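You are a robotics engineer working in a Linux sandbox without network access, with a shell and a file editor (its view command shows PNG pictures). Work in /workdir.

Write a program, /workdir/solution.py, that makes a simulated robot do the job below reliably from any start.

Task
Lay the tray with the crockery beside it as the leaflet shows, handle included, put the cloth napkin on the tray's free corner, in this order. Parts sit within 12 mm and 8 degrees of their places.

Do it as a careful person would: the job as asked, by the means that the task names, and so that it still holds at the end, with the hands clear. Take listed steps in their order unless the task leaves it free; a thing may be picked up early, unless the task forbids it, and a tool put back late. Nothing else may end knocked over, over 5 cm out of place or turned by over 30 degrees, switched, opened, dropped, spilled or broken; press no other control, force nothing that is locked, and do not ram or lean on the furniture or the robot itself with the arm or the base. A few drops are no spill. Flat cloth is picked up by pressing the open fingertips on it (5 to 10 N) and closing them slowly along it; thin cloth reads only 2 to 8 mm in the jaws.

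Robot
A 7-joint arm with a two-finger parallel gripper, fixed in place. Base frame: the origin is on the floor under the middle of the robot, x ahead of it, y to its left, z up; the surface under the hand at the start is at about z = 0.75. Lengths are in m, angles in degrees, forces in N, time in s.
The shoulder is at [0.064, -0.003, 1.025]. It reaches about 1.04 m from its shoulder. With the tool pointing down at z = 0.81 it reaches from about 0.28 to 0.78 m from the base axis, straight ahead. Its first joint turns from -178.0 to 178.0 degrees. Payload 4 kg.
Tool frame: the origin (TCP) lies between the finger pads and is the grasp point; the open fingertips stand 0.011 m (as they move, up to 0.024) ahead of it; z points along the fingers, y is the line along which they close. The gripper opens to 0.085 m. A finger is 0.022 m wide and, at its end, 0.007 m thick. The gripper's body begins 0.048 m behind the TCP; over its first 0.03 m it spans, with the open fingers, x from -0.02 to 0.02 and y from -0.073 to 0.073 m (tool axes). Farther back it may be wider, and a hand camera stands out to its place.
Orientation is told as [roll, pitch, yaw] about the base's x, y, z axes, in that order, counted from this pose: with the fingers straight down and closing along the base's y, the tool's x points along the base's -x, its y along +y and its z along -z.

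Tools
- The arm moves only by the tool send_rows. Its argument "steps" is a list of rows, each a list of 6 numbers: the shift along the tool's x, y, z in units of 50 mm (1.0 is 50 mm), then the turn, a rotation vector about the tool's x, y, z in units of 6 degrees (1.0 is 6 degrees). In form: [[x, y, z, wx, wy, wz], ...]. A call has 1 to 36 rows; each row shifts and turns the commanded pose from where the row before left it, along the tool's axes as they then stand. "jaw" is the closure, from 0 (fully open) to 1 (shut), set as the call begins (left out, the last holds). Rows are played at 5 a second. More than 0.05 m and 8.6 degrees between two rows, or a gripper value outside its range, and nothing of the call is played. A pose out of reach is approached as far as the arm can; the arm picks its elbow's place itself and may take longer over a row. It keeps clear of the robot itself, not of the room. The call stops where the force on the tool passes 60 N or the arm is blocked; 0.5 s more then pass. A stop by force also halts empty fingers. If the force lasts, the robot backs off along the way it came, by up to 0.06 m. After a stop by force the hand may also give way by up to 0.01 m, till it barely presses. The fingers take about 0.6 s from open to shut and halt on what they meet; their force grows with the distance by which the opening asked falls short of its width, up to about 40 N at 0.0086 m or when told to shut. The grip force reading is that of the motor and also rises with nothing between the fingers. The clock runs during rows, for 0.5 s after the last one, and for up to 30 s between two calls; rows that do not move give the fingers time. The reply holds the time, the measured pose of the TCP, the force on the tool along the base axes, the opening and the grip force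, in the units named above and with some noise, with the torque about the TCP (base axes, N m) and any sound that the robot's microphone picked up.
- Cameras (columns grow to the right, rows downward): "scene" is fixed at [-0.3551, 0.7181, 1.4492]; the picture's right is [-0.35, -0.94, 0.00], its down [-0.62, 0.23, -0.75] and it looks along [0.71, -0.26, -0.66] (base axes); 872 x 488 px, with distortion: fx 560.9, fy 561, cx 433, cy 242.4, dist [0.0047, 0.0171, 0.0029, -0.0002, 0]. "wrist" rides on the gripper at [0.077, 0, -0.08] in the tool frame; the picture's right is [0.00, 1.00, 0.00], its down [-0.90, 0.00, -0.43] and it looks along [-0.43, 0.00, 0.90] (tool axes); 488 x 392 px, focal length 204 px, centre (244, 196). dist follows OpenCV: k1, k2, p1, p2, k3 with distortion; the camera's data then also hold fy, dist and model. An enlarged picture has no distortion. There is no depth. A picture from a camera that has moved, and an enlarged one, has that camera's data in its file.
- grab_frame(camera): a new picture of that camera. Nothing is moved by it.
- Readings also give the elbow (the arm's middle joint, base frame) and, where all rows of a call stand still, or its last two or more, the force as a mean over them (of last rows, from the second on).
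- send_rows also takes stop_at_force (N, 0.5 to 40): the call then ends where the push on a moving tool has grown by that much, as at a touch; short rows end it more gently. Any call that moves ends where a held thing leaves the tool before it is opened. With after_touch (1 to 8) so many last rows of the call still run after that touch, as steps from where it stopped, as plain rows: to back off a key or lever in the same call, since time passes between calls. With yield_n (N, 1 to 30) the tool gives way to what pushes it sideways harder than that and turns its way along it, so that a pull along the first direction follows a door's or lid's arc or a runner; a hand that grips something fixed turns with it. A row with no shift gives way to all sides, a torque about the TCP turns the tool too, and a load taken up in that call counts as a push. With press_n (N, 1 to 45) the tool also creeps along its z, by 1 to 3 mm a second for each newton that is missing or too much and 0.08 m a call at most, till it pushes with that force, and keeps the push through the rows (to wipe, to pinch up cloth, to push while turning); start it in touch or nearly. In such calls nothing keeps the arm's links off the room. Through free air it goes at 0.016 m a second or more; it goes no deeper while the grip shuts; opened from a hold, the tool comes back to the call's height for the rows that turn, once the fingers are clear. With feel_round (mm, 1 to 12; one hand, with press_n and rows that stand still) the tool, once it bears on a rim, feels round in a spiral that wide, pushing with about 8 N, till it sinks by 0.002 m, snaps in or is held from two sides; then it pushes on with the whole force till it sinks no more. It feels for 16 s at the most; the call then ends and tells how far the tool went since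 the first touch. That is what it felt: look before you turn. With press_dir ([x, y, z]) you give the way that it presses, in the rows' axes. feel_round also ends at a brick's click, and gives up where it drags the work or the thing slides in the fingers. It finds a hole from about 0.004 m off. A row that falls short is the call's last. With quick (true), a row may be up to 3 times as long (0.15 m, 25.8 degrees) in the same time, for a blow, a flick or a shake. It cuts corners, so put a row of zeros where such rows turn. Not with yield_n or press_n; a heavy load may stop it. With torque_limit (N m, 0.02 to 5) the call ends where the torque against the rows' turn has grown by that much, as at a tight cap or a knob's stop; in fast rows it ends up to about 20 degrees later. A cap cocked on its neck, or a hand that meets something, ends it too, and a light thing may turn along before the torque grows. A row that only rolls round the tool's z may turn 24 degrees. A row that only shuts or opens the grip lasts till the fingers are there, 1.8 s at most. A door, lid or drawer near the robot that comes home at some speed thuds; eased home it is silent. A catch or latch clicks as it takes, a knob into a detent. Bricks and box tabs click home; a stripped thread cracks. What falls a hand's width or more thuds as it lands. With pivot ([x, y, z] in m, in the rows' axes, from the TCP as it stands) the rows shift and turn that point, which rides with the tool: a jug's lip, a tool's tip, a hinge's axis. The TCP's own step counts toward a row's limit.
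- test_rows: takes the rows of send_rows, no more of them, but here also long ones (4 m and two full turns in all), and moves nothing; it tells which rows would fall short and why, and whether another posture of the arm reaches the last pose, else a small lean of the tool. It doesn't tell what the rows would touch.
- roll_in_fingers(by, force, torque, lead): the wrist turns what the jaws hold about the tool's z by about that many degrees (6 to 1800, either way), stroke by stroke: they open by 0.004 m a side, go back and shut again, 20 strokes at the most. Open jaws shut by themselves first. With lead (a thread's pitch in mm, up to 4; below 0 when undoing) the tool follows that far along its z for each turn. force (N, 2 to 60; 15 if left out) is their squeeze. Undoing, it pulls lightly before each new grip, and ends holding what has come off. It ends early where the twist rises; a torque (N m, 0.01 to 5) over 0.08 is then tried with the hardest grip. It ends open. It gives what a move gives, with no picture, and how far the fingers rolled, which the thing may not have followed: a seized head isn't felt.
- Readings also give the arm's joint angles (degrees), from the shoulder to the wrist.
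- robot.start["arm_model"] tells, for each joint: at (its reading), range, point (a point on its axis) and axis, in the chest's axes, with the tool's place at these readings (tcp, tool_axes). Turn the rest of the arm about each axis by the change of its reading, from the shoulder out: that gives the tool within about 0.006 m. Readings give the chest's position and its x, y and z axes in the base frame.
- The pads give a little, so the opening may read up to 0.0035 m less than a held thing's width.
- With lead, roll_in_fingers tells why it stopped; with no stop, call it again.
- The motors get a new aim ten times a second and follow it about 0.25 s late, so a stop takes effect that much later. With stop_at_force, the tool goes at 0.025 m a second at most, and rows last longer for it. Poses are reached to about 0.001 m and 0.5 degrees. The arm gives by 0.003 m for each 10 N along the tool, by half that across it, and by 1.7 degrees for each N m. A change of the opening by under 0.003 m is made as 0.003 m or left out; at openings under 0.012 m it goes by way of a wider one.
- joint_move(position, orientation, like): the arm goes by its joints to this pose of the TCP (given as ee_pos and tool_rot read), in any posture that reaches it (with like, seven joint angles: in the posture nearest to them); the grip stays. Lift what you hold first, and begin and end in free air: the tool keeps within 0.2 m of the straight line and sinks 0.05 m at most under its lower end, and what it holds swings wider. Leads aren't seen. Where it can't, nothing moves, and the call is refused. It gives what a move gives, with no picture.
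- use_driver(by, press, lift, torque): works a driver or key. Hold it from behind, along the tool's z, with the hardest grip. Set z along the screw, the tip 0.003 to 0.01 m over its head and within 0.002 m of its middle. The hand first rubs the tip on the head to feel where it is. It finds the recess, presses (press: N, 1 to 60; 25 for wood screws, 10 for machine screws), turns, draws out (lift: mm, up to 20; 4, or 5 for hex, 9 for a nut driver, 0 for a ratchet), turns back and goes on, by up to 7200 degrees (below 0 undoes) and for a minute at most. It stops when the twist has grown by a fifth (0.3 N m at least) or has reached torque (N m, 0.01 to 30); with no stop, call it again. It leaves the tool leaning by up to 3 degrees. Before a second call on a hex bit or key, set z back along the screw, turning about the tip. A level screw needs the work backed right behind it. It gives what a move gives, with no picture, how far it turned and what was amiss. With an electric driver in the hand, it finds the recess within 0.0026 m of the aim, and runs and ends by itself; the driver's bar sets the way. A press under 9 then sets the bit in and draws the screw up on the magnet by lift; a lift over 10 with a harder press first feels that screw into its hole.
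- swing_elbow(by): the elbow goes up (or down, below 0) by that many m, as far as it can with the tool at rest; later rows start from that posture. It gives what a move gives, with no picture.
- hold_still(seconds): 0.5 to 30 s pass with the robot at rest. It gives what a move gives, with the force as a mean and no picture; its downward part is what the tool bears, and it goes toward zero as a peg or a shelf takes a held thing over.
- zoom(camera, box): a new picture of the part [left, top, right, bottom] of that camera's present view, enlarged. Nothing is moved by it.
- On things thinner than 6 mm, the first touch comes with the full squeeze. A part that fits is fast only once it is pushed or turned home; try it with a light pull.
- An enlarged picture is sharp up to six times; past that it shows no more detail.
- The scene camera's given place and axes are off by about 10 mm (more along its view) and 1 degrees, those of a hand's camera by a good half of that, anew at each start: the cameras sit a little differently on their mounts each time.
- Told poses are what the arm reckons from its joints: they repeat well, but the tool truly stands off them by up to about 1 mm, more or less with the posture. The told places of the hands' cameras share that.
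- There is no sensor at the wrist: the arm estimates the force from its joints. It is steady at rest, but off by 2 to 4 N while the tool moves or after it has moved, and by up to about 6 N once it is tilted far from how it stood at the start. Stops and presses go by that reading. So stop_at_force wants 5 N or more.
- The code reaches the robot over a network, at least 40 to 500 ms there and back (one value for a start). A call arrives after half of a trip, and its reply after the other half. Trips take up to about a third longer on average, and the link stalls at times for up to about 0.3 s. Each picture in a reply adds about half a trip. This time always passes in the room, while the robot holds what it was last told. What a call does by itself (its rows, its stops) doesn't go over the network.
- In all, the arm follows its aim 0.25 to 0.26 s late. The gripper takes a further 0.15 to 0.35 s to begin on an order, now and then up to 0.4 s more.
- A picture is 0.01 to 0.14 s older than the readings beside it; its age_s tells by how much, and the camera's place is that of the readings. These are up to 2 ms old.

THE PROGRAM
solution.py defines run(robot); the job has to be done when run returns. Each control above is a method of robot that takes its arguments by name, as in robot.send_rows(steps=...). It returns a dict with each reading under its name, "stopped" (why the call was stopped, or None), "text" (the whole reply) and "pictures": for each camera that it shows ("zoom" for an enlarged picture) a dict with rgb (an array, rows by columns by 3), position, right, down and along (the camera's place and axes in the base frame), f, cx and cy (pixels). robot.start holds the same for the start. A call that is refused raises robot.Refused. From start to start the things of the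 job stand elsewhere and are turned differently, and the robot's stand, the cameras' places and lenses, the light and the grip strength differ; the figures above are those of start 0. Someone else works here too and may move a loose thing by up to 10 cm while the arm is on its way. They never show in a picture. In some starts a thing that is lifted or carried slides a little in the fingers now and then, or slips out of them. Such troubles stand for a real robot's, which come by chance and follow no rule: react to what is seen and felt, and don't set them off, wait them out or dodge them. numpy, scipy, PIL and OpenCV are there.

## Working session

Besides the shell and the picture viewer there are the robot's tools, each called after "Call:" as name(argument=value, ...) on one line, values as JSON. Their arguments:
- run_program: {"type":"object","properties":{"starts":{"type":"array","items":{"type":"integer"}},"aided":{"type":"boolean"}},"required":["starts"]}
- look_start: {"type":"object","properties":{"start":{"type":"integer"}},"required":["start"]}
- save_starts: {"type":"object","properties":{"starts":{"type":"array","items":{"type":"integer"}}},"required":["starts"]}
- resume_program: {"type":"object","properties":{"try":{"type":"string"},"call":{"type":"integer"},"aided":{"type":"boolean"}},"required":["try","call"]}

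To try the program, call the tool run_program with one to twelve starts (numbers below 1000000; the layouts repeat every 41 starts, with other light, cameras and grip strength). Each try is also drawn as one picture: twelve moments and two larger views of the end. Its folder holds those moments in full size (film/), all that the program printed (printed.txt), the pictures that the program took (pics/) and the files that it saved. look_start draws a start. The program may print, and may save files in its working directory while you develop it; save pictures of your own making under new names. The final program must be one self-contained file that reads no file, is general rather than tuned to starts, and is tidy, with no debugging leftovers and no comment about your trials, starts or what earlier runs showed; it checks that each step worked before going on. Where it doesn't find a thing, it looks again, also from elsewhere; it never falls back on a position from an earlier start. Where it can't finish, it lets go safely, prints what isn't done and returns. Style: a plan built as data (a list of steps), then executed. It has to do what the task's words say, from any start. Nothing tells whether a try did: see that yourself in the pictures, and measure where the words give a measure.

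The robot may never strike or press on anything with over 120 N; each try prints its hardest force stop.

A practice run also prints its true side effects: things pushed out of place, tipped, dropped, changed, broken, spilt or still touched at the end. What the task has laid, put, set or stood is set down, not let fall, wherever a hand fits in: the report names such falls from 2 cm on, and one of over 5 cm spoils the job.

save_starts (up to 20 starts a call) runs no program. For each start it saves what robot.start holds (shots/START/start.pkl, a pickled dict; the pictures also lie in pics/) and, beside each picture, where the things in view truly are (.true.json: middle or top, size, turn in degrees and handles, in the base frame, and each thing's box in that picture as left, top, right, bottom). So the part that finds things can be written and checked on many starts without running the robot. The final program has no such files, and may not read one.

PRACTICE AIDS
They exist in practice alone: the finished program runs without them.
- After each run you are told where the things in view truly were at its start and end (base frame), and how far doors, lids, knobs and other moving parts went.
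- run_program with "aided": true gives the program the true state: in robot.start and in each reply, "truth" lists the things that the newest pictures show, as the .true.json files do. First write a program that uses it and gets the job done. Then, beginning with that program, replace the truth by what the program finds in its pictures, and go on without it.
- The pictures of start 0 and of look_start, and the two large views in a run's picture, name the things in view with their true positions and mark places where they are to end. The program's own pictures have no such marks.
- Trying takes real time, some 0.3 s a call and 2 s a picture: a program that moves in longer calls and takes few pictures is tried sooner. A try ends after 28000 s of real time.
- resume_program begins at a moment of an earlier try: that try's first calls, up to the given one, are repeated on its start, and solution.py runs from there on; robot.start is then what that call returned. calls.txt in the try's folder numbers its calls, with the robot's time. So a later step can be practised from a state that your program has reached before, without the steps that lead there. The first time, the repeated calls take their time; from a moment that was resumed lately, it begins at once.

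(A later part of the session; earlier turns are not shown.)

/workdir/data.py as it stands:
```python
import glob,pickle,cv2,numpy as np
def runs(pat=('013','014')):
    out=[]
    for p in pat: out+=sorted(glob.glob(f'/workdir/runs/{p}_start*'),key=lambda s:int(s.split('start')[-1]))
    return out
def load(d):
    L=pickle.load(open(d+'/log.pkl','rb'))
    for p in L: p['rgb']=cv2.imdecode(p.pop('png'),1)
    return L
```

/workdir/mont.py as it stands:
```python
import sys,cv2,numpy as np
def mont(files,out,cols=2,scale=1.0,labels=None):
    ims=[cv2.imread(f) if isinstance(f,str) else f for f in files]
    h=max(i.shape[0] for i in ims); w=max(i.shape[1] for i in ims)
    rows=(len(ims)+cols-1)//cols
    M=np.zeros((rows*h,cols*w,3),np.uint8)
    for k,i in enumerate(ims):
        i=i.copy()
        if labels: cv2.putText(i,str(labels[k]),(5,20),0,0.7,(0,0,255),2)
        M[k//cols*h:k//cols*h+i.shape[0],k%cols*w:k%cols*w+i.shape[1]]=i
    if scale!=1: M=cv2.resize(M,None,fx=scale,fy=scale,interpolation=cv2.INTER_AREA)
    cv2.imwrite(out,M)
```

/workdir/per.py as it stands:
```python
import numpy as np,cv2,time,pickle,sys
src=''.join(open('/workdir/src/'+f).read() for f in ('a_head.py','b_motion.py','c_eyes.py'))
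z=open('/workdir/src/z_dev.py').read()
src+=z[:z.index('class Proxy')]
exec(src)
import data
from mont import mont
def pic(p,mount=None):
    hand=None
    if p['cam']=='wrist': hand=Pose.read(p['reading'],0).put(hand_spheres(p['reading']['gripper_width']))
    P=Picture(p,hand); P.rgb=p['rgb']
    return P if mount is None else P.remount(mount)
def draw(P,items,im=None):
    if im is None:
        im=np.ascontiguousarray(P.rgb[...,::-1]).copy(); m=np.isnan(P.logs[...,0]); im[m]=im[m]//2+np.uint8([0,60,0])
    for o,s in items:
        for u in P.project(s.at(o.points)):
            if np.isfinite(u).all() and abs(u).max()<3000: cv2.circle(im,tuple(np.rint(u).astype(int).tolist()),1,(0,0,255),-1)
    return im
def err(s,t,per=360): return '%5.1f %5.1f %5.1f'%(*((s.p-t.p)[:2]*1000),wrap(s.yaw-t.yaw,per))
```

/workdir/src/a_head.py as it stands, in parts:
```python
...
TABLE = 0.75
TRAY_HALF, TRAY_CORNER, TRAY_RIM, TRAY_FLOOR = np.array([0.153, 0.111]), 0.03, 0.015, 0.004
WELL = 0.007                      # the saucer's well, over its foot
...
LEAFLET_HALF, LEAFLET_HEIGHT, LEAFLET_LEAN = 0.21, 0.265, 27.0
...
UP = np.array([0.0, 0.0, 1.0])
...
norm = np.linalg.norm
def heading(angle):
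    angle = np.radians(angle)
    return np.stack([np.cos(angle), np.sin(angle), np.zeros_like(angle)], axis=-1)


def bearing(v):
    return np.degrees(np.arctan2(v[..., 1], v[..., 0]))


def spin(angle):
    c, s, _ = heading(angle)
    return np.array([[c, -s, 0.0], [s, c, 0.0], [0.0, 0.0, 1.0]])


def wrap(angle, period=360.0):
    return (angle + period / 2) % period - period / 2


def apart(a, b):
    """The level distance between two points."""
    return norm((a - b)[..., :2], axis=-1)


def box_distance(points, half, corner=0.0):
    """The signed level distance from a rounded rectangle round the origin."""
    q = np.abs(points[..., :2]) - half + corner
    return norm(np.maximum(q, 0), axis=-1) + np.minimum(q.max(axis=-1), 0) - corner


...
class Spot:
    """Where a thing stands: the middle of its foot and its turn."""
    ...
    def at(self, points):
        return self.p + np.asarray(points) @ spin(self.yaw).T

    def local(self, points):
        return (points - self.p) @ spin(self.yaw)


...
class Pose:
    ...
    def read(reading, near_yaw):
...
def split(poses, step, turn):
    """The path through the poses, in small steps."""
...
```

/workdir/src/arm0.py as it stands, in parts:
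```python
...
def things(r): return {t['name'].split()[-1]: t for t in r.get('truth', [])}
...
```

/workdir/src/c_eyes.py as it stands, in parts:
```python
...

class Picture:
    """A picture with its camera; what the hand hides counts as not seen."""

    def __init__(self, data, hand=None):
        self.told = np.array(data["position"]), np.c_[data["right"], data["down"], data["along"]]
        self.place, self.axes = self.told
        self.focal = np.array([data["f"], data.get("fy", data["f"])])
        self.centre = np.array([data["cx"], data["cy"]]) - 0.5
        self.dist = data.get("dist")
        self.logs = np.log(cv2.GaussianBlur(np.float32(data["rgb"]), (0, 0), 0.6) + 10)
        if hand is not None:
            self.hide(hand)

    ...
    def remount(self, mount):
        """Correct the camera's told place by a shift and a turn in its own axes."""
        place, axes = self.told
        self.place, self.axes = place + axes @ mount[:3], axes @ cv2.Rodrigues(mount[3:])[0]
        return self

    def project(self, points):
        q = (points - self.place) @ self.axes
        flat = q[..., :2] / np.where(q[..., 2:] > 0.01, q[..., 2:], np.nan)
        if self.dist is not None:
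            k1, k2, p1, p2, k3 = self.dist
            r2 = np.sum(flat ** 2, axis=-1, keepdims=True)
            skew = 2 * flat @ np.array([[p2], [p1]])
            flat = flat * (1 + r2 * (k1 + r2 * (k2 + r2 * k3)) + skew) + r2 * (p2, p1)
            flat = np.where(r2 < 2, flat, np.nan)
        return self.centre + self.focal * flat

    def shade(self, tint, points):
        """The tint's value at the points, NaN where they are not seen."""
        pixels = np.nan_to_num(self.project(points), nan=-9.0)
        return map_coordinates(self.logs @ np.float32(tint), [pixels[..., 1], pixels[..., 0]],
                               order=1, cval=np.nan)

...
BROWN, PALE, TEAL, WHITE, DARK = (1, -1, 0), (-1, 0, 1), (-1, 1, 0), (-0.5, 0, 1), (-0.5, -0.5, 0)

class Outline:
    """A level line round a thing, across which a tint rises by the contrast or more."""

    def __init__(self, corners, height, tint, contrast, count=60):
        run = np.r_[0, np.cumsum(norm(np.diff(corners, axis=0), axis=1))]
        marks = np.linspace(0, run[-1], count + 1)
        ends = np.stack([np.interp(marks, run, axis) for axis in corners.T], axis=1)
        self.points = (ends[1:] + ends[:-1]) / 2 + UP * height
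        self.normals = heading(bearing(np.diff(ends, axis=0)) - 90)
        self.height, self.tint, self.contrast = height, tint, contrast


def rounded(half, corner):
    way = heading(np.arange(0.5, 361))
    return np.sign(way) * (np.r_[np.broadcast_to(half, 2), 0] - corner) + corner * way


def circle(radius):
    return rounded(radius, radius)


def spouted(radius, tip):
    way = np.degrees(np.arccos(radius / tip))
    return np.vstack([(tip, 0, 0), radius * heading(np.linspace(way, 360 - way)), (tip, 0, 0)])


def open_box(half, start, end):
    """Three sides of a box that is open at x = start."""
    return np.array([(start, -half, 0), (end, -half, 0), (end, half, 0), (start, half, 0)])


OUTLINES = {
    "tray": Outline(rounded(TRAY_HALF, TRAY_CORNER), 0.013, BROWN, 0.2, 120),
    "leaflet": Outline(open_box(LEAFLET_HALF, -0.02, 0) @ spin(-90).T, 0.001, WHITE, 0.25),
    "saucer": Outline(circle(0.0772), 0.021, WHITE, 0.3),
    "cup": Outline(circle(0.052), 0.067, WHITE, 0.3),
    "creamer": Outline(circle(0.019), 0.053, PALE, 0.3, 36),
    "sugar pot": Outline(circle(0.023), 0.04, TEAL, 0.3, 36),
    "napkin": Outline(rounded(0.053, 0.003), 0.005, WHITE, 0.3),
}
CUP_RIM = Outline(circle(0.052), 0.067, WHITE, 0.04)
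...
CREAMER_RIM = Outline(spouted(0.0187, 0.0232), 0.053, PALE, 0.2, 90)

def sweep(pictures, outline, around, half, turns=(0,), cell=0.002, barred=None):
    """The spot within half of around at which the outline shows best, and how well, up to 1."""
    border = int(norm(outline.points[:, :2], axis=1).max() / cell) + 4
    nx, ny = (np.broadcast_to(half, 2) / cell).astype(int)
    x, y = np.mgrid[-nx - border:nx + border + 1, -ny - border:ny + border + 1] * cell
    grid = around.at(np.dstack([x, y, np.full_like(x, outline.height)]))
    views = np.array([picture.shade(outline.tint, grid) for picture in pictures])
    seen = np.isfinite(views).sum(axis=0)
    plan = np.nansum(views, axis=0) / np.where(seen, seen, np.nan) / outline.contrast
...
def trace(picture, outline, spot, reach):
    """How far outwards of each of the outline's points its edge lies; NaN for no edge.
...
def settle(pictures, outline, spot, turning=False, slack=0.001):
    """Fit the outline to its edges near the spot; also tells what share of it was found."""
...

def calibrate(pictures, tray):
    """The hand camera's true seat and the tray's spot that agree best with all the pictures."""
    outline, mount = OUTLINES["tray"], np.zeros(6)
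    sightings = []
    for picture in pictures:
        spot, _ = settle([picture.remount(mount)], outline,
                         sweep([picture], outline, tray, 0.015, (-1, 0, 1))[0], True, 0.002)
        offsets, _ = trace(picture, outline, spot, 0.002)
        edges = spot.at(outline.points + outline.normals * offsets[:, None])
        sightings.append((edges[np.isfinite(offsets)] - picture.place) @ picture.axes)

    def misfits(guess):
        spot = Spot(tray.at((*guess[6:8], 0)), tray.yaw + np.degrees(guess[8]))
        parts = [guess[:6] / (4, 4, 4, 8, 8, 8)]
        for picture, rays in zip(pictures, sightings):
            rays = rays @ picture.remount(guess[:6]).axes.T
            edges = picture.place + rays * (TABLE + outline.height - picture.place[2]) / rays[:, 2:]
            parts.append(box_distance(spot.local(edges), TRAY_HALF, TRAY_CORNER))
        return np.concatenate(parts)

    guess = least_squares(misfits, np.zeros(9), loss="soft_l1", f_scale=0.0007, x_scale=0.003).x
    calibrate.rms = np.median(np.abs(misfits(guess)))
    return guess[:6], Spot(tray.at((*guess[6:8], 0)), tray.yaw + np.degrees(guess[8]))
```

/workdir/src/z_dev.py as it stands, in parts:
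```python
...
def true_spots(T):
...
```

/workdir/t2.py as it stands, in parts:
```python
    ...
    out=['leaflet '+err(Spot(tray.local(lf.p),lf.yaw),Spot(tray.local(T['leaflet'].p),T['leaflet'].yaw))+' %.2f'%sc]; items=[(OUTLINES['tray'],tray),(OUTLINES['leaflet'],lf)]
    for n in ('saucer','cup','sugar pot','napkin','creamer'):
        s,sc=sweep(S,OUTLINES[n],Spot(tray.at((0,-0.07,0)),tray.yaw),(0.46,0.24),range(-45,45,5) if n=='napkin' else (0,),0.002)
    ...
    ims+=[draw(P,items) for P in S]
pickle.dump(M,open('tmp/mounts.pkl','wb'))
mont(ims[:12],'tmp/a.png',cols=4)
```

View /workdir/tmp/a.png

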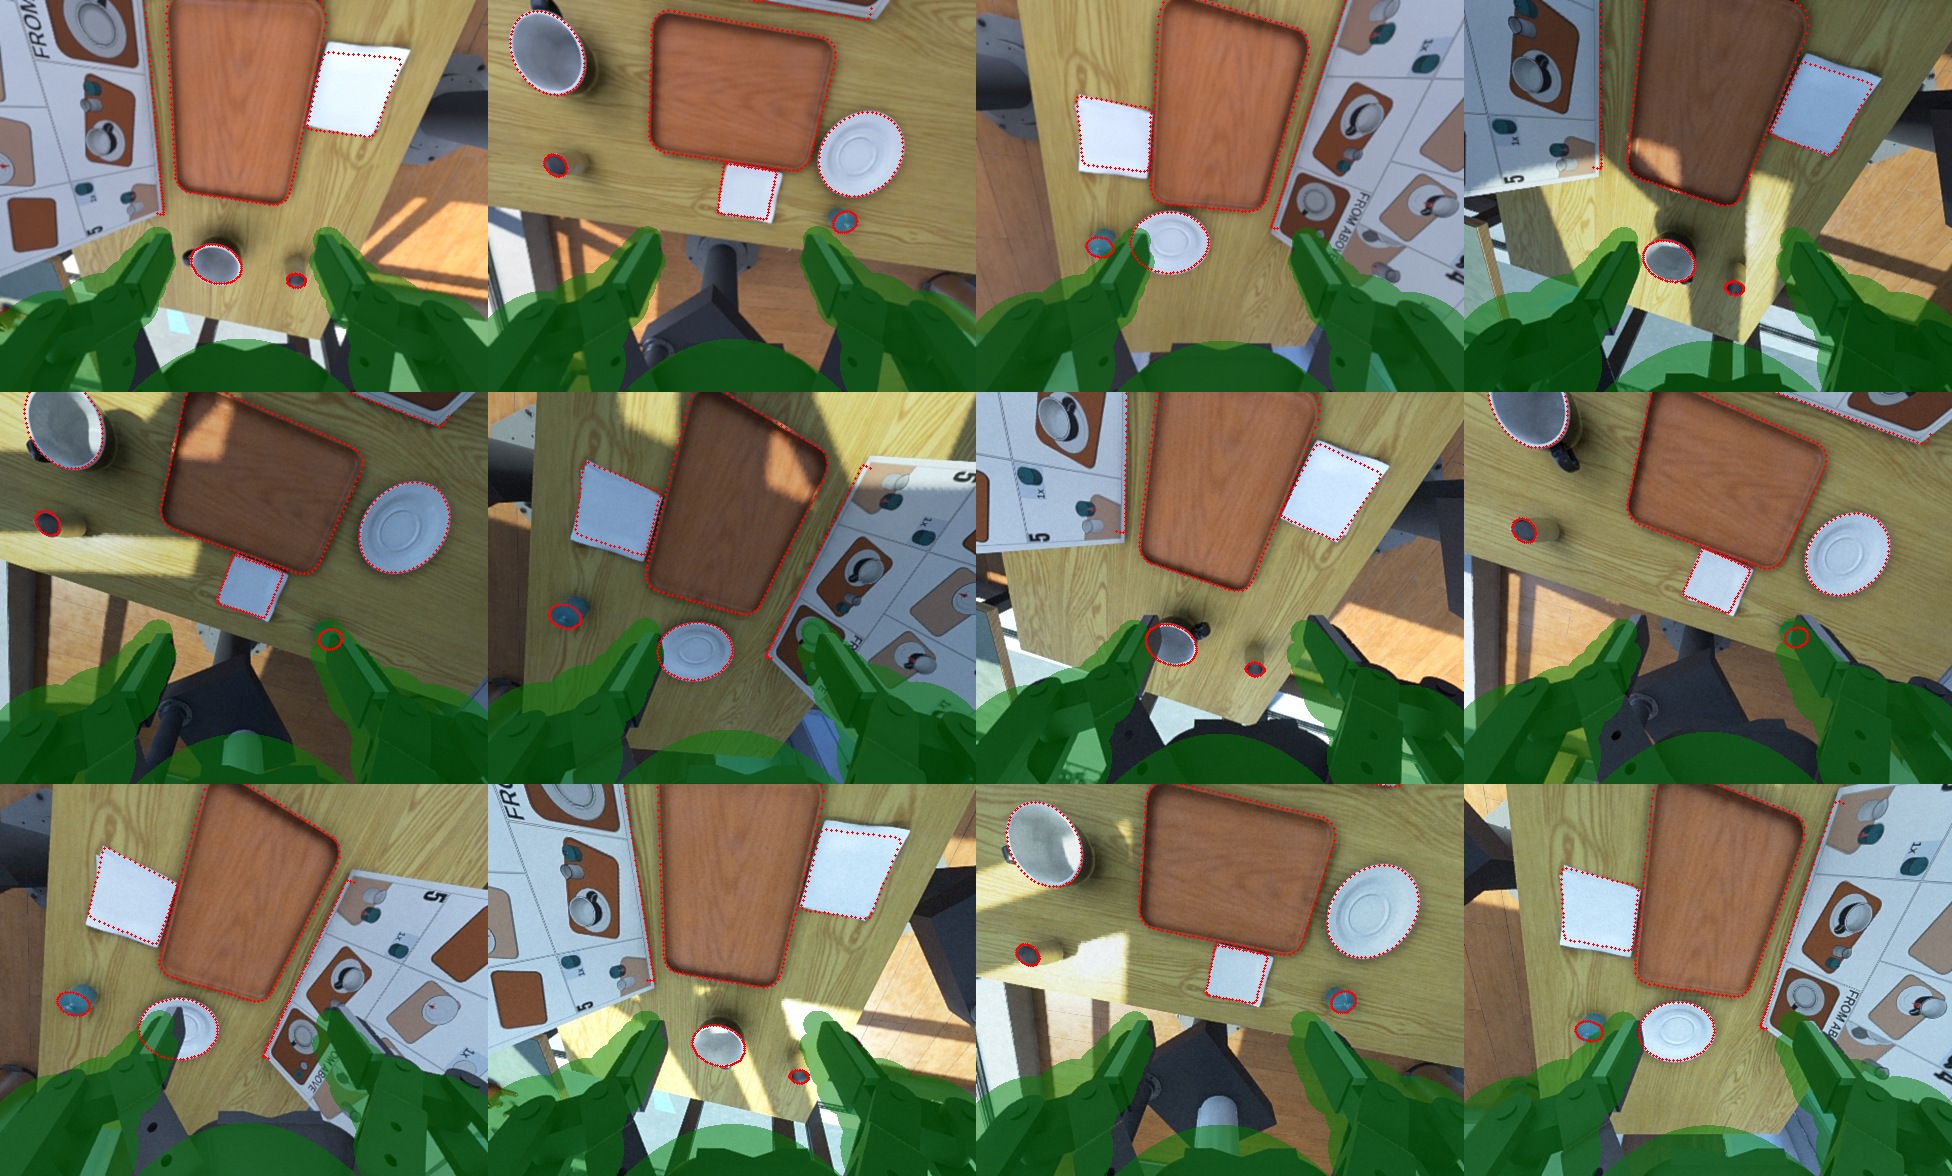

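```bash
cd /workdir && cat > t3.py <<'EOF'
from per import *
# offline: sightings of round things + tray with true places -> mounts and model sizes
sight=[];R=[d for d in data.runs() if not d.endswith('15')]
for k,d in enumerate(R):
    L=data.load(d)
    for p in L[2:]:
        tag=p['tag'].split(' ',1)
        if tag[0] not in('survey','look','check','hover') : continue
        T=true_spots(p['truth'])
        if 'tray' not in T: continue
        P=pic(p)
        for n in ('saucer','cup','creamer','sugar pot','tray'):
            if n not in T: continue
            t=T[n]; o=OUTLINES[n]
            if n=='sugar pot' and (apart(t.p,P.place)>0.04 or p['truth']['pot']['tilt']>3): continue
            if n=='cup' and t.p[2]>0.756: continue
            if n=='creamer': o=CREAMER_RIM
            if n=='tray': t=Spot(t.p,t.yaw-0.0)
            if np.isfinite(P.shade(o.tint,t.at(o.points))).mean()<0.6: continue
            s,sc=sweep([P],o,t,0.02)
            if sc<0.75: continue
            s,sh=settle([P],o,s,n=='tray',0.0015)
            if sh<0.7: continue
            off,_=trace(P,o,s,0.002 if n!='tray' else 0.003); ok=np.isfinite(off)
            if n=='creamer': ok&=np.abs(bearing(o.points))>50
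            e=s.at(o.points+o.normals*off[:,None])[ok]
            t=Spot(t.p.copy(),t.yaw); t.p[2]=0.75 if t.p[2]<0.752 else 0.754
            sight.append((k,n,t,P.told,(e-P.place)@P.axes,p['tag'],p['zoom']))
pickle.dump((R,[(k,n,t.p,t.yaw,a,b,c,z) for k,n,t,a,b,c,z in sight]),open('tmp/sight.pkl','wb')); print(len(sight))
EOF
python3 t3.py; cat > t4.py <<'EOF'
from per import *
R,S=pickle.load(open('tmp/sight.pkl','rb'))
N=['saucer','cup','creamer','sugar pot']
g0=np.array([0.0772,0.021,0.052,0.067,0.0187,0.053,0.023,0.04, 0.153,0.111,0.03,0.013,0.0, 0.0,0.0])
def res(s,m,g):
    k,n,p,yaw,(pl,ax),rays,tag,z=s
    pl=pl+ax@m[:3]; ax=ax@cv2.Rodrigues(m[3:])[0]; r=rays@ax.T
    h=g[11] if n=='tray' else g[2*N.index(n)+1]
    e=pl+r*(p[2]+h-pl[2])/r[:,2:]
    if n=='tray': return box_distance(Spot(p,yaw+np.degrees(g[12])).local(e),g[8:10],g[10])
    q=Spot(p,yaw).local(e)
    if n=='cup': q[:,0]-=g[13]
    if n=='creamer': q[:,0]-=g[14]
    return norm(q[:,:2],axis=1)-g[2*N.index(n)]
from scipy.sparse import lil_matrix
def f(x): return np.concatenate([res(s,x[15+6*s[0]:21+6*s[0]],x[:15])[::3] for s in S])
x=np.r_[g0,np.zeros(6*len(R))]; J=lil_matrix((len(f(x)),len(x)),dtype=int); i=0
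for s in S:
    n=len(s[5][::3]); J[i:i+n,:15]=1; J[i:i+n,15+6*s[0]:21+6*s[0]]=1; i+=n
x=least_squares(f,x,jac_sparsity=J,loss='soft_l1',f_scale=0.0007,x_scale=0.003,max_nfev=40).x
print((x[:15]*1000).round(2)); M={d:x[15+6*k:21+6*k] for k,d in enumerate(R)}
pickle.dump(M,open('tmp/true_mounts.pkl','wb'))
E=pickle.load(open('tmp/mounts.pkl','rb'))
for d,m in M.items():
    if d in E: print(d[-7:],(m[:3]*1000).round(1),np.degrees(m[3:]).round(2),'est-true',((E[d]-m)[:3]*1000).round(1),np.degrees((E[d]-m)[3:]).round(2))
for n in N+['tray']: print(n,np.median(np.abs(np.concatenate([res(s,x[15+6*s[0]:21+6*s[0]],x[:15]) for s in S if s[1]==n])))*1000)
EOF
python3 t4.py
```

```text
563
[ 7.9250e+01  2.2240e+01  5.2560e+01  6.7650e+01  1.9650e+01  5.5080e+01
  2.2150e+01  4.3590e+01  1.5269e+02  1.1090e+02  3.1960e+01  1.4060e+01
 -2.9800e+00 -7.0000e-02 -1.1000e-01]
_start7 [-1.2  0.6 -6.7] [ 0.28  0.31 -0.51] est-true [ 1.6 -0.9 -0.3] [-0.28 -0.55  0.9 ]
_start8 [-3.7 -0.1  1.8] [ 0.58 -0.17 -0.37] est-true [ 0.9 -0.3 -0.7] [-0.07 -0.03  0.2 ]
_start9 [-8.2  6.5 -5.3] [-0.21  0.14 -0.05] est-true [-0.2  1.8  1.4] [ 0.17 -0.01  0.37]
start10 [-4.8 -0.7  0.3] [-0.52 -0.31 -0.47] est-true [ 1.4  0.3 -0.2] [-0.14 -0.06 -0.  ]
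start11 [-1.7  4.  -7.6] [-0.73 -0.15  0.07] est-true [-1.1  4.9  4. ] [0.8  0.25 0.06]
start12 [1.1 2.3 5. ] [-0.03 -0.31 -0.45] est-true [-0.1  1.  -0.2] [-0.08  0.04  0.31]
start13 [-4.7 -3.7  7. ] [-0.31 -0.51  0.3 ] est-true [-0.8  0.1 -1.5] [-0.1  -0.08  0.21]
start14 [-5.4  6.6 -7.7] [0.45 0.36 0.29] est-true [ 3.5 -2.5  0.6] [-0.34 -0.8   0.65]
start16 [-2.9 -0.8  6.3] [ 0.19  0.58 -0.55] est-true [ 2.3 -1.5 -2.2] [-0.36 -0.49  0.5 ]
start17 [ 7.9 -4.9 -7.5] [ 0.16  0.01 -0.09] est-true [-0.7  1.6 -0. ] [0.12 0.04 0.19]
start22 [ 4.3 -2.3  1.4] [-0.12 -0.27 -0.03] est-true [ 0.8  0.4 -0.7] [-0.13 -0.4   0.63]
saucer 0.3749230712969537
cup 0.47141641097533243
creamer 0.35858330831780444
sugar pot 0.30020308951806546
tray 0.7431383808320022
```

```bash
cd /workdir && python3 - <<'EOF'
s=open('src/c_eyes.py').read()
a=s.index('class Picture'); b=s.index('    def project')
s=s[:a]+'''def reseated(place, axes, by):
    """A camera's place and axes after a shift and a turn in its own axes."""
    return place + axes @ by[:3], axes @ cv2.Rodrigues(by[3:])[0]


class Picture:
    """A picture with its camera; what the hand's spheres hide counts as not seen."""

    def __init__(self, data, hand=(), seat=np.zeros(6)):
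        self.source = data, hand
        axes = np.c_[data["right"], data["down"], data["along"]]
        self.place, self.axes = reseated(np.array(data["position"]), axes, seat)
        self.focal = np.array([data["f"], data.get("fy", data["f"])])
        self.centre = np.array([data["cx"], data["cy"]]) - 0.5
        self.dist = data.get("dist")
        self.logs = np.log(cv2.GaussianBlur(np.float32(data["rgb"]), (0, 0), 0.6) + 10)
        pixels = np.indices(self.logs.shape[:2])[::-1].transpose(1, 2, 0)
        rays = np.dstack([(pixels - self.centre) / self.focal, np.ones(pixels.shape[:2])])
        rays /= norm(rays, axis=-1, keepdims=True)
        for *middle, radius in hand:
            middle = (middle - self.place) @ self.axes
            tangent = middle @ middle - (radius + 0.003) ** 2
            if tangent > 0 and middle[2] > 0:
                self.logs[rays @ middle > np.sqrt(tangent)] = np.nan

'''+s[b:]
a=s.index('class Outline'); b=s.index('def sweep')
s=s[:a]+'''class Outline:
    """A level line round a thing, across which a tint rises by the contrast or more."""

    def __init__(self, corners, height, tint, contrast, count=60):
        run = np.r_[0, np.cumsum(norm(np.diff(corners, axis=0), axis=1))]
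        marks = np.linspace(0, run[-1], count + 1)
        ends = np.stack([np.interp(marks, run, axis) for axis in corners.T], axis=1)
        self.points = (ends[1:] + ends[:-1]) / 2 + UP * height
        self.normals = heading(bearing(np.diff(ends, axis=0)) - 90)
        self.height, self.tint, self.contrast = height, tint, contrast


def rounded(half, corner):
    way = heading(np.arange(0.5, 361))
    return np.sign(way) * (np.r_[np.broadcast_to(half, 2), 0] - corner) + corner * way


def circle(radius):
    return rounded(radius, radius)


def spouted(radius, tip):
    way = np.degrees(np.arccos(radius / tip))
    return np.vstack([(tip, 0, 0), radius * heading(np.linspace(way, 360 - way)), (tip, 0, 0)])


def open_box(half, start, end):
    """Three sides of a box that is open at x = start."""
    return np.array([(start, -half, 0), (end, -half, 0), (end, half, 0), (start, half, 0)])


OUTLINES = {
    "tray": Outline(rounded(TRAY_HALF, TRAY_CORNER), 0.014, BROWN, 0.2, 120),
    "leaflet": Outline(open_box(LEAFLET_HALF, -0.02, 0) @ spin(-90).T, 0.001, WHITE, 0.25),
    "saucer": Outline(circle(0.079), 0.022, WHITE, 0.3),
    "cup": Outline(circle(0.0525), 0.0677, WHITE, 0.3),
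    "creamer": Outline(circle(0.0197), 0.0545, PALE, 0.3, 36),
    "sugar pot": Outline(circle(0.0225), 0.042, TEAL, 0.3, 36),
    "napkin": Outline(rounded(0.056, 0.003), 0.005, WHITE, 0.3),
}
CUP_RIM = Outline(circle(0.0523), 0.0677, WHITE, 0.04)
CUP_HANDLE = Outline(open_box(0.009, 0.055, 0.079), 0.055, DARK, 0.3, 24)
CREAMER_RIM = Outline(spouted(0.0195, 0.024), 0.0545, PALE, 0.2, 90)


'''+s[b:]
a=s.index('def calibrate')
s=s[:a]+'''def calibrate(pictures, things, seat):
    """The hand camera's seat with which the things' edges agree best in all the pictures."""
    sightings = []
    for picture, (k, (name, spot)) in itertools.product(pictures, enumerate(things.items())):
        outline, turning = OUTLINES[name], name == "tray"
        spot, _ = sweep([picture], outline, spot, 0.02)
        spot, share = settle([picture], outline, spot, turning, 0.002)
        if share > 0.7:
            offsets, _ = trace(picture, outline, spot, 0.002)
            found = np.isfinite(offsets)
            edges = spot.at(outline.points + outline.normals * offsets[:, None])[found]
            sightings.append((picture, k, name, found, (edges - picture.place) @ picture.axes))

    def misfits(guess):
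        parts = [(seat + guess[:6]) / (4, 4, 4, 6, 6, 6), guess[6:] / 100]
        for picture, k, name, found, rays in sightings:
            outline, (x, y, turn) = OUTLINES[name], guess[6:].reshape(-1, 3)[k]
            spot = Spot(things[name].at((x, y, 0)), things[name].yaw + np.degrees(turn))
            place, axes = reseated(picture.place, picture.axes, guess[:6])
            rays = rays @ axes.T
            edges = spot.local(place + rays * (TABLE + outline.height - place[2]) / rays[:, 2:])
            parts.append(np.sum((edges - outline.points[found]) * outline.normals[found], axis=1))
        return np.concatenate(parts)

    start = np.zeros(6 + 3 * len(things))
    return seat + least_squares(misfits, start, loss="soft_l1", f_scale=0.0007, x_scale=0.003).x[:6]
'''
open('src/c_eyes.py','w').write(s)
s=open('src/a_head.py').read()
s=s.replace("np.array([0.153, 0.111]), 0.03,","np.array([0.153, 0.111]), 0.032,")
open('src/a_head.py','w').write(s)
s=open('per.py').read()
s=s.replace("""    P=Picture(p,hand); P.rgb=p['rgb']
    return P if mount is None else P.remount(mount)""","""    P=Picture(p,hand,np.zeros(6) if mount is None else mount); P.rgb=p['rgb']
    return P""").replace("hand=None","hand=()")
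open('per.py','w').write(s)
EOF
cat > t2.py <<'EOF'
from per import *
M={};TM=pickle.load(open('tmp/true_mounts.pkl','rb'))
def bias(m,h=0.23):
    return (m[0]+h*0.9*m[4]+h*0.43*m[5])*1000
for d in data.runs(('014',)):
    if d not in TM: continue
    L=data.load(d); T=true_spots(L[4]['truth']); t=time.time()
    S=[pic(p) for p in L[2:5]]
    rough=Spot(T['tray'].p+(0.03,-0.03,0),T['tray'].yaw+2)
    sp,sc=sweep(S,OUTLINES['tray'],rough,0.12,range(-8,9,2),0.004)
    m1=calibrate(S,{'tray':sp},np.zeros(6)); S=[pic(p,m1) for p in L[2:5]]
    tray,sh=settle(S,OUTLINES['tray'],sp,True,0.002)
    th={'tray':tray}
    for n in ('saucer','cup','creamer'):
        s,sc=sweep(S,OUTLINES[n],Spot(tray.at((0,-0.07,0)),tray.yaw),(0.46,0.24))
        if sc>0.8: th[n]=s
    m2=calibrate(S,th,m1); S=[pic(p,m2) for p in L[2:5]]
    tr2,sh=settle(S,OUTLINES['tray'],tray,True,0.0015); M[d]=m2
    print(d[-7:],err(tray,T['tray']),'|',err(tr2,T['tray']),'%.2f'%sh,len(th),*[f"{((m-TM[d])[:3]*1000).round(1)} {np.degrees((m-TM[d])[3:]).round(2)}" for m in (m1,m2)],'%.1fs'%(time.time()-t))
pickle.dump(M,open('tmp/mounts.pkl','wb'))
EOF
python3 t2.py
```

```text
_start7   0.3  -2.4  -0.9 |   0.4  -2.2  -0.8 0.88 4 [ 1.  -0.5 -0.4] [-0.25 -0.37  0.69] [ 0.5  2.8 -0.4] [ 0.2  -0.31  0.67] 0.5s
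_start8   1.9  -1.2  -0.5 |   2.0  -1.1  -0.2 0.90 4 [ 0.9  0.3 -0.9] [ 0.   -0.06  0.22] [-0.8  1.2 -0.6] [0.14 0.25 0.09] 0.4s
_start9   1.7  -2.3  -0.5 |   1.8  -2.3  -0.6 0.91 4 [0.1 2.4 1.2] [ 0.23 -0.06  0.35] [ 0.3  0.9 -0.6] [-0.02 -0.12  0.46] 0.5s
start10   0.7  -2.3  -0.4 |   0.8  -2.2  -0.0 0.95 4 [ 1.6  1.5 -0.4] [ 0.   -0.19  0.22] [-0.1  2.  -0.2] [ 0.08  0.17 -0.05] 0.5s
start11   2.2  -0.7  -0.1 |   2.1  -0.6   0.0 0.88 4 [-0.3  4.4  3.1] [0.71 0.15 0.03] [ 0.5  1.  -0.1] [ 0.12  0.05 -0.12] 0.5s
start12   0.4  -2.7  -0.4 |   0.4  -2.6   0.0 0.91 4 [ 0.5  1.5 -0.7] [-0.04 -0.03  0.26] [-0.4  2.4 -0.2] [ 0.11  0.23 -0.04] 0.5s
start13   0.1  -0.5  -0.5 |   0.1  -0.5  -1.0 0.92 4 [-0.5  0.7 -1.5] [-0.02 -0.11  0.23] [-0.1  1.5 -0.5] [ 0.12 -0.35  0.68] 0.4s
start14   0.1  -0.4  -0.8 |   0.3  -0.4  -0.8 0.90 3 [ 3.4 -4.1 -0.2] [-0.54 -0.68  0.35] [1.1 1.6 0.2] [ 0.15 -0.4   0.53] 0.4s
start16   1.1  -1.2  -1.0 |   1.1  -1.1  -0.9 0.92 4 [ 2.  -1.4 -2.6] [-0.38 -0.48  0.56] [ 0.5  1.4 -1.2] [ 0.05 -0.3   0.64] 0.4s
start17   1.2  -0.8  -0.5 |   1.5  -0.9  -0.4 0.79 4 [ 0.1  0.8 -0.2] [ 0.02 -0.12  0.28] [-0.8  2.1 -2.2] [0.08 0.03 0.3 ] 0.4s
start22  -1.8  -0.6  -0.8 |  -1.6  -0.6  -0.3 0.90 4 [ 0.4  0.6 -1.2] [-0.13 -0.29  0.48] [-0.3  1.8 -0.8] [ 0.07 -0.03  0.09] 0.4s
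```

```bash
cd /workdir && cat > t5.py <<'EOF'
from per import *
M=pickle.load(open('tmp/true_mounts.pkl','rb')); M.update(pickle.load(open('tmp/mounts.pkl','rb')))
out={}; ims={}
for d in data.runs():
    if d not in M: continue
    L=data.load(d)
    for i,p in enumerate(L):
        if not(p['tag'].startswith('look') and p['zoom']): continue
        n=p['tag'][5:]; T=true_spots(p['truth']); t=T[n]
        if n=='sugar pot' and p['truth']['pot']['tilt']>3: continue
        W,Z=pic(L[i-1],M[d]),pic(p,M[d]); on=t.p[2]>0.752
        o=OUTLINES[n]
        if n=='cup' and on: o=CUP_RIM
        s,sc=sweep([W],o,Spot(t.p+(0.011,-0.007,0),T['tray'].yaw),0.13,range(-45,45,3) if n=='napkin' else (0,),0.0015 if n=='cup' else 0.002)
        e0=apart(s.p,t.p)*1000; sc2=1
        s,sh=settle([Z],o,s,n=='napkin',0.001 if n!='napkin' else 0.004); items=[(o,s)]
        if n=='cup':
            h,sc2=sweep([Z],CUP_HANDLE,s,0.0,np.arange(0,360,1.0),0.001); s=Spot(s.p,h.yaw); items.append((CUP_HANDLE,s))
        if n=='creamer':
            h,sc2=sweep([Z],CREAMER_RIM,s,0.001,np.arange(0,360,3.0),0.0004); s,sh=settle([Z],CREAMER_RIM,h,True,0.0006); items=[(CREAMER_RIM,s)]
        q=t.local(s.p)*1000
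        out.setdefault((n,on),[]).append((sc,e0,sh,sc2,q[0],q[1],apart(s.p,t.p)*1000,wrap(s.yaw-t.yaw) if n in('cup','creamer','napkin') else 0))
        ims.setdefault((n,on),[]).append(draw(Z,items))
np.set_printoptions(suppress=True,linewidth=200,precision=2)
for k,v in out.items():
    v=np.array(v); print(k,len(v),'score e0 share sc2 x y dist yaw'); print('   min',v.min(0)); print('   med',np.median(v,0)); print('   max',v.max(0))
pickle.dump(ims,open('tmp/ims.pkl','wb'))
mont(ims['cup',False][:12]+ims['creamer',False][:4]+ims['napkin',False][:2],'tmp/a.png',cols=6,scale=0.66)
EOF
python3 t5.py
```

```text
('saucer', np.False_) 17 score e0 share sc2 x y dist yaw
   min [ 1.    0.98  1.    1.   -0.69 -2.26  0.26  0.  ]
   med [ 1.    1.6   1.    1.    0.07 -0.47  0.81  0.  ]
   max [1.   1.86 1.   1.   1.63 1.09 2.26 0.  ]
('saucer', np.True_) 18 score e0 share sc2 x y dist yaw
   min [ 1.    0.98  1.    1.   -0.68 -1.83  0.24  0.  ]
   med [ 1.    1.6   1.    1.    0.29 -0.64  0.96  0.  ]
   max [1.   2.17 1.   1.   1.02 0.73 1.9  0.  ]
('cup', np.False_) 20 score e0 share sc2 x y dist yaw
   min [ 0.92  0.82  1.    0.47 -2.19 -0.73  0.4  -3.  ]
   med [ 1.    0.87  1.    0.67 -0.39  0.34  0.91  0.  ]
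   max [1.   2.05 1.   0.86 0.9  1.38 2.2  1.  ]
('cup', np.True_) 21 score e0 share sc2 x y dist yaw
   min [  0.55   0.82   0.33   0.25  -8.26 -75.46   0.1   -2.  ]
   med [ 0.91  2.05  0.93  0.6  -0.13 -1.    1.47  1.  ]
   max [  1.   145.11   1.     0.82 119.58   3.1  140.58 178.  ]
('creamer', np.False_) 20 score e0 share sc2 x y dist yaw
   min [ 0.95  1.19  0.89  0.93 -1.41 -0.58  0.16 -3.55]
   med [ 0.99  1.73  0.92  0.99 -0.39  0.47  0.85 -0.18]
   max [1.   3.61 0.97 1.   0.83 1.63 1.82 1.33]
('creamer', np.True_) 18 score e0 share sc2 x y dist yaw
   min [ 0.95  1.37  0.9   0.91 -0.86 -0.54  0.33 -2.8 ]
   med [ 0.99  1.86  0.92  0.97 -0.03  0.72  0.96 -0.11]
   max [1.   3.64 0.93 1.   1.11 2.52 2.54 0.83]
('sugar pot', np.False_) 17 score e0 share sc2 x y dist yaw
   min [ 1.    0.98  1.    1.   -1.23 -1.99  0.09  0.  ]
   med [ 1.    1.6   1.    1.   -0.29 -0.41  0.84  0.  ]
   max [1.   2.17 1.   1.   0.92 0.32 2.23 0.  ]
('sugar pot', np.True_) 16 score e0 share sc2 x y dist yaw
   min [ 1.    0.98  1.    1.   -1.22 -2.01  0.25  0.  ]
   med [ 1.    1.6   1.    1.    0.   -0.42  0.62  0.  ]
   max [1.   1.86 1.   1.   1.22 0.43 2.33 0.  ]
('napkin', np.False_) 16 score e0 share sc2 x y dist yaw
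   min [ 0.95  0.98  0.95  1.   -0.98 -1.57  0.35 -0.3 ]
   med [ 0.99  1.37  0.97  1.   -0.33  0.36  0.85  0.48]
   max [1.   2.88 1.   1.   0.85 1.58 1.65 1.01]
```

View /workdir/tmp/a.png

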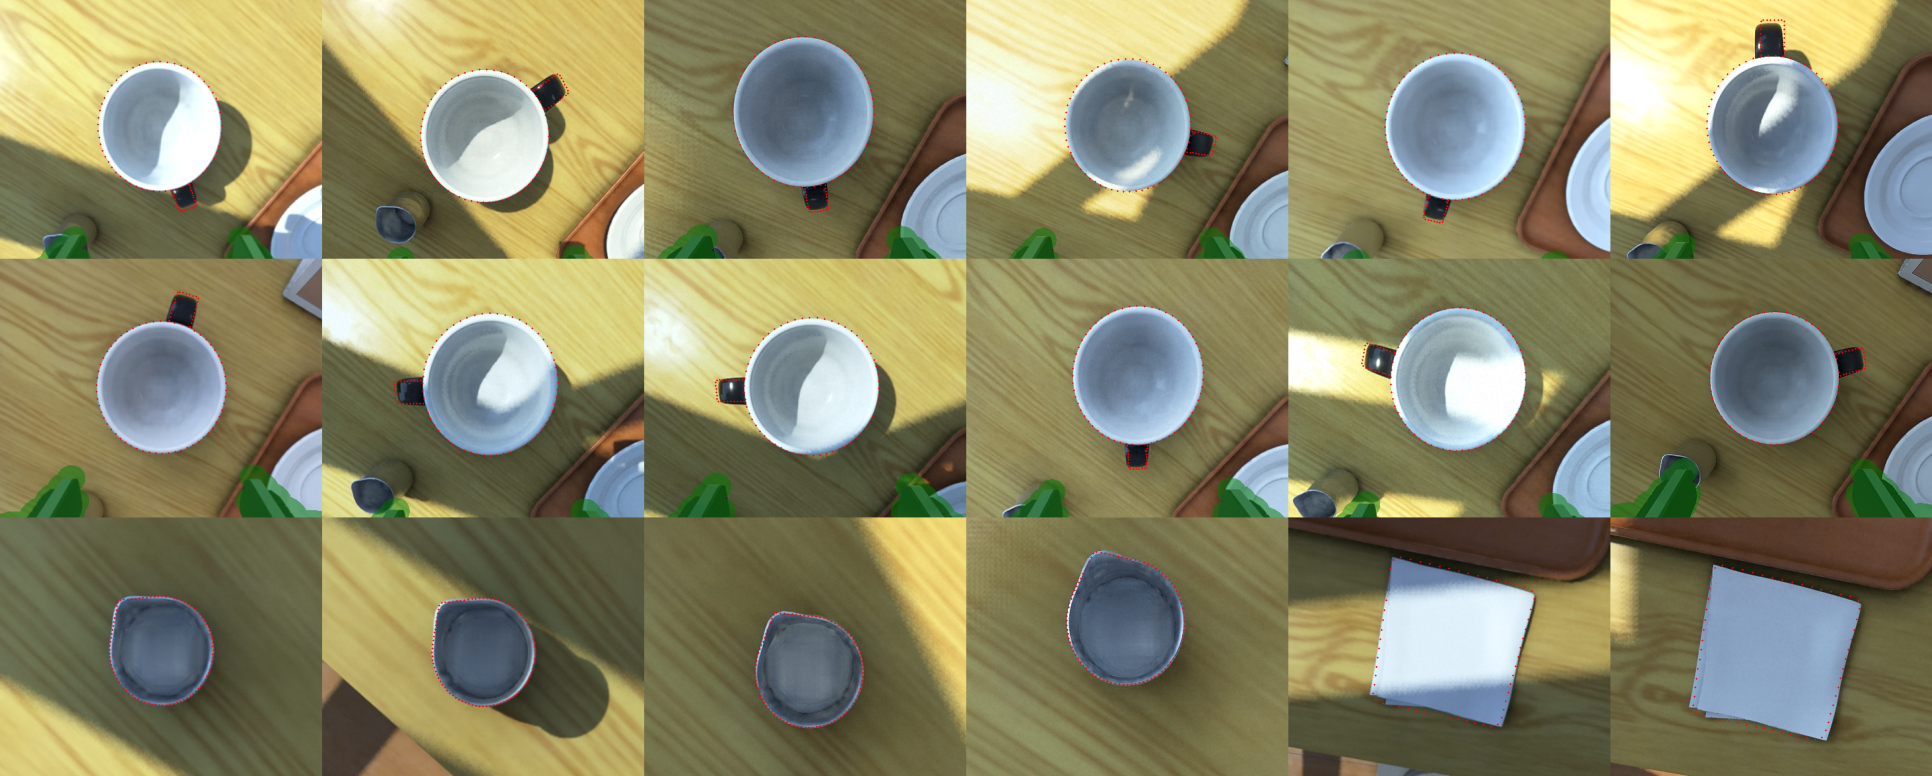

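```bash
cd /workdir && cat > t6.py <<'EOF'
from per import *
M=pickle.load(open('tmp/true_mounts.pkl','rb'))
cup=[];cre=[];rad=[];cups=[]
for d in data.runs():
    if d not in M: continue
    L=data.load(d)
    for i,p in enumerate(L):
        if not(p['tag'] in('look cup','look creamer') and p['zoom']): continue
        n=p['tag'][5:]; t=true_spots(p['truth'])[n]; Z=pic(p,M[d])
        if n=='cup':
            s,sh=settle([Z],CUP_RIM,t)
            x,y=np.mgrid[0.04:0.09:0.0002,-0.025:0.025:0.0002]
            cup.append(Z.shade(DARK,s.at(np.dstack([x,y,0*x+0.057]))))
            if t.p[2]>0.752:
                W=pic(L[i-1],M[d])
                r=[sweep([P],o,Spot(t.p+(0.011,-0.007,0),0),h,(0,),c) for P,o,h,c in((W,CUP_RIM,0.13,0.0015),(W,CUP_RIM,0.13,0.001),(Z,CUP_RIM,0.04,0.001),(W,OUTLINES['cup'],0.13,0.002))]
                cups.append(d[-7:]+' %.2f '%sh+' '.join('(%.0f %.2f)'%(apart(a.p,t.p)*1000,b) for a,b in r))
        else:
            s,sh=settle([Z],CREAMER_RIM,t,False,0.0006)
            o=Outline(circle(0.021),0.0545,PALE,0.2,120); off,_=trace(Z,o,s,0.005); rad.append(0.021+off)
            x,y=np.mgrid[-0.025:0.03:0.00022,-0.0275:0.0275:0.00022]
            cre.append(Z.shade(PALE,s.at(np.dstack([x,y,0*x+0.0545]))))
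print('\n'.join(cups))
r=np.nanmedian(rad,0); print(np.round((r[:60]+r[::-1][:60])*500,1)[[*range(20),25,30,35,40,50,59]], np.round((r[:12]-r[::-1][:12])*1000,1))
c=np.nanmedian(cup,0); print('handle across',np.round(c[125,::8],1)); print('along',np.round(c[::8,125],1))
f=lambda a:cv2.cvtColor(cv2.normalize(a,None,0,255,cv2.NORM_MINMAX).astype(np.uint8),8)
mont([f(c),f(np.nanmedian(cre,0))],'tmp/a.png',scale=1.5)
EOF
python3 t6.py
```

```text
_start1 0.40 (4 0.77) (3 0.71) (1 0.75) (11 0.44)
_start1 0.82 (1 0.58) (1 0.60) (1 0.75) (14 0.41)
_start2 0.87 (1 0.95) (1 0.91) (0 0.98) (11 0.42)
_start3 0.55 (1 0.80) (1 0.86) (1 0.97) (9 0.44)
_start4 0.98 (1 0.90) (0 0.96) (1 1.00) (10 0.39)
_start5 0.87 (10 0.57) (0 0.61) (0 0.65) (9 0.43)
_start6 0.98 (1 1.00) (1 1.00) (1 1.00) (1 0.47)
_start6 0.93 (1 1.00) (0 1.00) (0 1.00) (1 0.49)
_start7 0.93 (1 0.60) (0 0.61) (1 1.00) (11 0.43)
_start8 0.93 (1 0.99) (1 0.99) (1 1.00) (9 0.41)
_start9 0.53 (2 0.79) (1 0.80) (1 0.90) (6 0.44)
start10 0.85 (144 0.52) (0 0.58) (11 0.47) (10 0.42)
start11 1.00 (1 0.99) (1 0.99) (1 1.00) (9 0.40)
start12 0.60 (1 0.97) (0 0.95) (0 0.98) (3 0.53)
start12 1.00 (1 0.99) (1 0.99) (0 0.99) (10 0.42)
start13 0.78 (1 0.96) (0 0.96) (1 0.99) (10 0.41)
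start14 1.00 (1 0.83) (1 0.91) (1 0.98) (9 0.40)
start16 0.73 (1 0.62) (0 0.66) (0 0.57) (13 0.44)
start17 1.00 (2 0.86) (1 0.90) (1 0.98) (11 0.40)
start22 0.57 (2 0.91) (0 0.98) (0 0.99) (4 0.62)
start22 1.00 (1 0.98) (0 0.97) (0 0.99) (140 0.42)
[23.8 23.6 23.3 22.8 22.2 21.7 21.2 20.8 20.4 20.1 20.  19.8 19.8 19.7
 19.7 19.7 19.6 19.7 19.6 19.6 19.6 19.7 19.7 19.7 19.8 19.8] [-0.1 -0.  -0.1 -0.1 -0.1 -0.2 -0.1 -0.1 -0.  -0.   0.   0. ]
handle across [-4.7 -4.7 -4.7 -4.7 -4.6 -4.6 -4.6 -4.6 -4.5 -4.3 -3.7 -3.7 -3.6 -3.6
 -3.6 -3.6 -3.6 -3.6 -3.6 -3.7 -3.7 -3.7 -3.9 -4.5 -4.5 -4.5 -4.5 -4.5
 -4.6 -4.6 -4.6 -4.6]
along [-5.1 -5.1 -5.2 -5.2 -5.2 -5.2 -5.2 -5.3 -5.3 -5.1 -3.3 -3.2 -3.4 -3.5
 -3.5 -3.6 -3.6 -3.6 -3.7 -3.7 -3.7 -3.8 -4.1 -4.6 -4.6 -4.6 -4.7 -4.7
 -4.7 -4.7 -4.7 -4.7]
```

View /workdir/tmp/a.png

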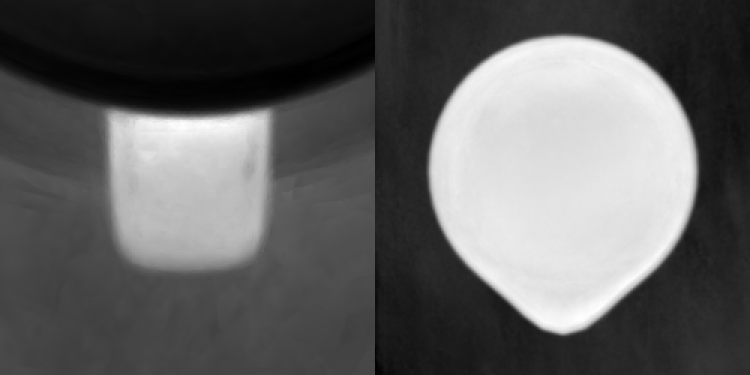

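```bash
cd /workdir && cat > t7.py <<'EOF'
from per import *
M=pickle.load(open('tmp/true_mounts.pkl','rb'))
ims=[];lab=[]
for d in data.runs():
    if d.split('start')[-1] not in('1','5','10','16','7','11'): continue
    L=data.load(d); p=[p for p in L if p['tag']=='look cup' and p['zoom']][-1]
    t=true_spots(p['truth'])['cup']; Z=pic(p,M[d]); s,_=sweep([Z],CUP_RIM,t,0.004,(0,),0.0005)
    r,a=np.meshgrid(np.arange(0.042,0.064,0.0002),np.arange(0,360,0.6),indexing='ij')
    P=s.at(heading(a)*r[...,None]+UP*0.0677); u=np.float32(Z.project(P))
    ims.append(cv2.remap(p['rgb'],u[...,0],u[...,1],1)[...,::-1]); lab.append(d[-2:])
    print(d[-2:],np.round(np.nanmedian(Z.shade((1/3,)*3,P),1)[25:80:3]-5,2))
mont(ims,'tmp/a.png',cols=2,scale=1.5,labels=lab)
EOF
python3 t7.py
```

```text
t1 [ 0.17  0.2   0.28  0.43  0.51  0.5   0.39  0.19 -0.   -0.12 -0.15 -0.14
 -0.14 -0.13 -0.11 -0.1  -0.08 -0.07 -0.06]
t5 [0.34 0.39 0.44 0.46 0.48 0.46 0.47 0.47 0.43 0.34 0.3  0.26 0.27 0.28
 0.29 0.31 0.32 0.33 0.33]
t7 [0.16 0.23 0.3  0.34 0.36 0.37 0.35 0.31 0.2  0.11 0.1  0.12 0.13 0.14
 0.15 0.16 0.17 0.18 0.19]
10 [0.34 0.4  0.44 0.39 0.34 0.33 0.35 0.4  0.34 0.28 0.27 0.26 0.25 0.24
 0.26 0.27 0.28 0.29 0.3 ]
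11 [ 0.03  0.09  0.15  0.18  0.21  0.21  0.21  0.18  0.03 -0.06 -0.06 -0.05
 -0.04 -0.03 -0.01 -0.    0.01  0.02  0.03]
16 [0.25 0.3  0.34 0.37 0.37 0.37 0.38 0.35 0.28 0.22 0.19 0.19 0.2  0.21
 0.22 0.23 0.25 0.26 0.28]
```

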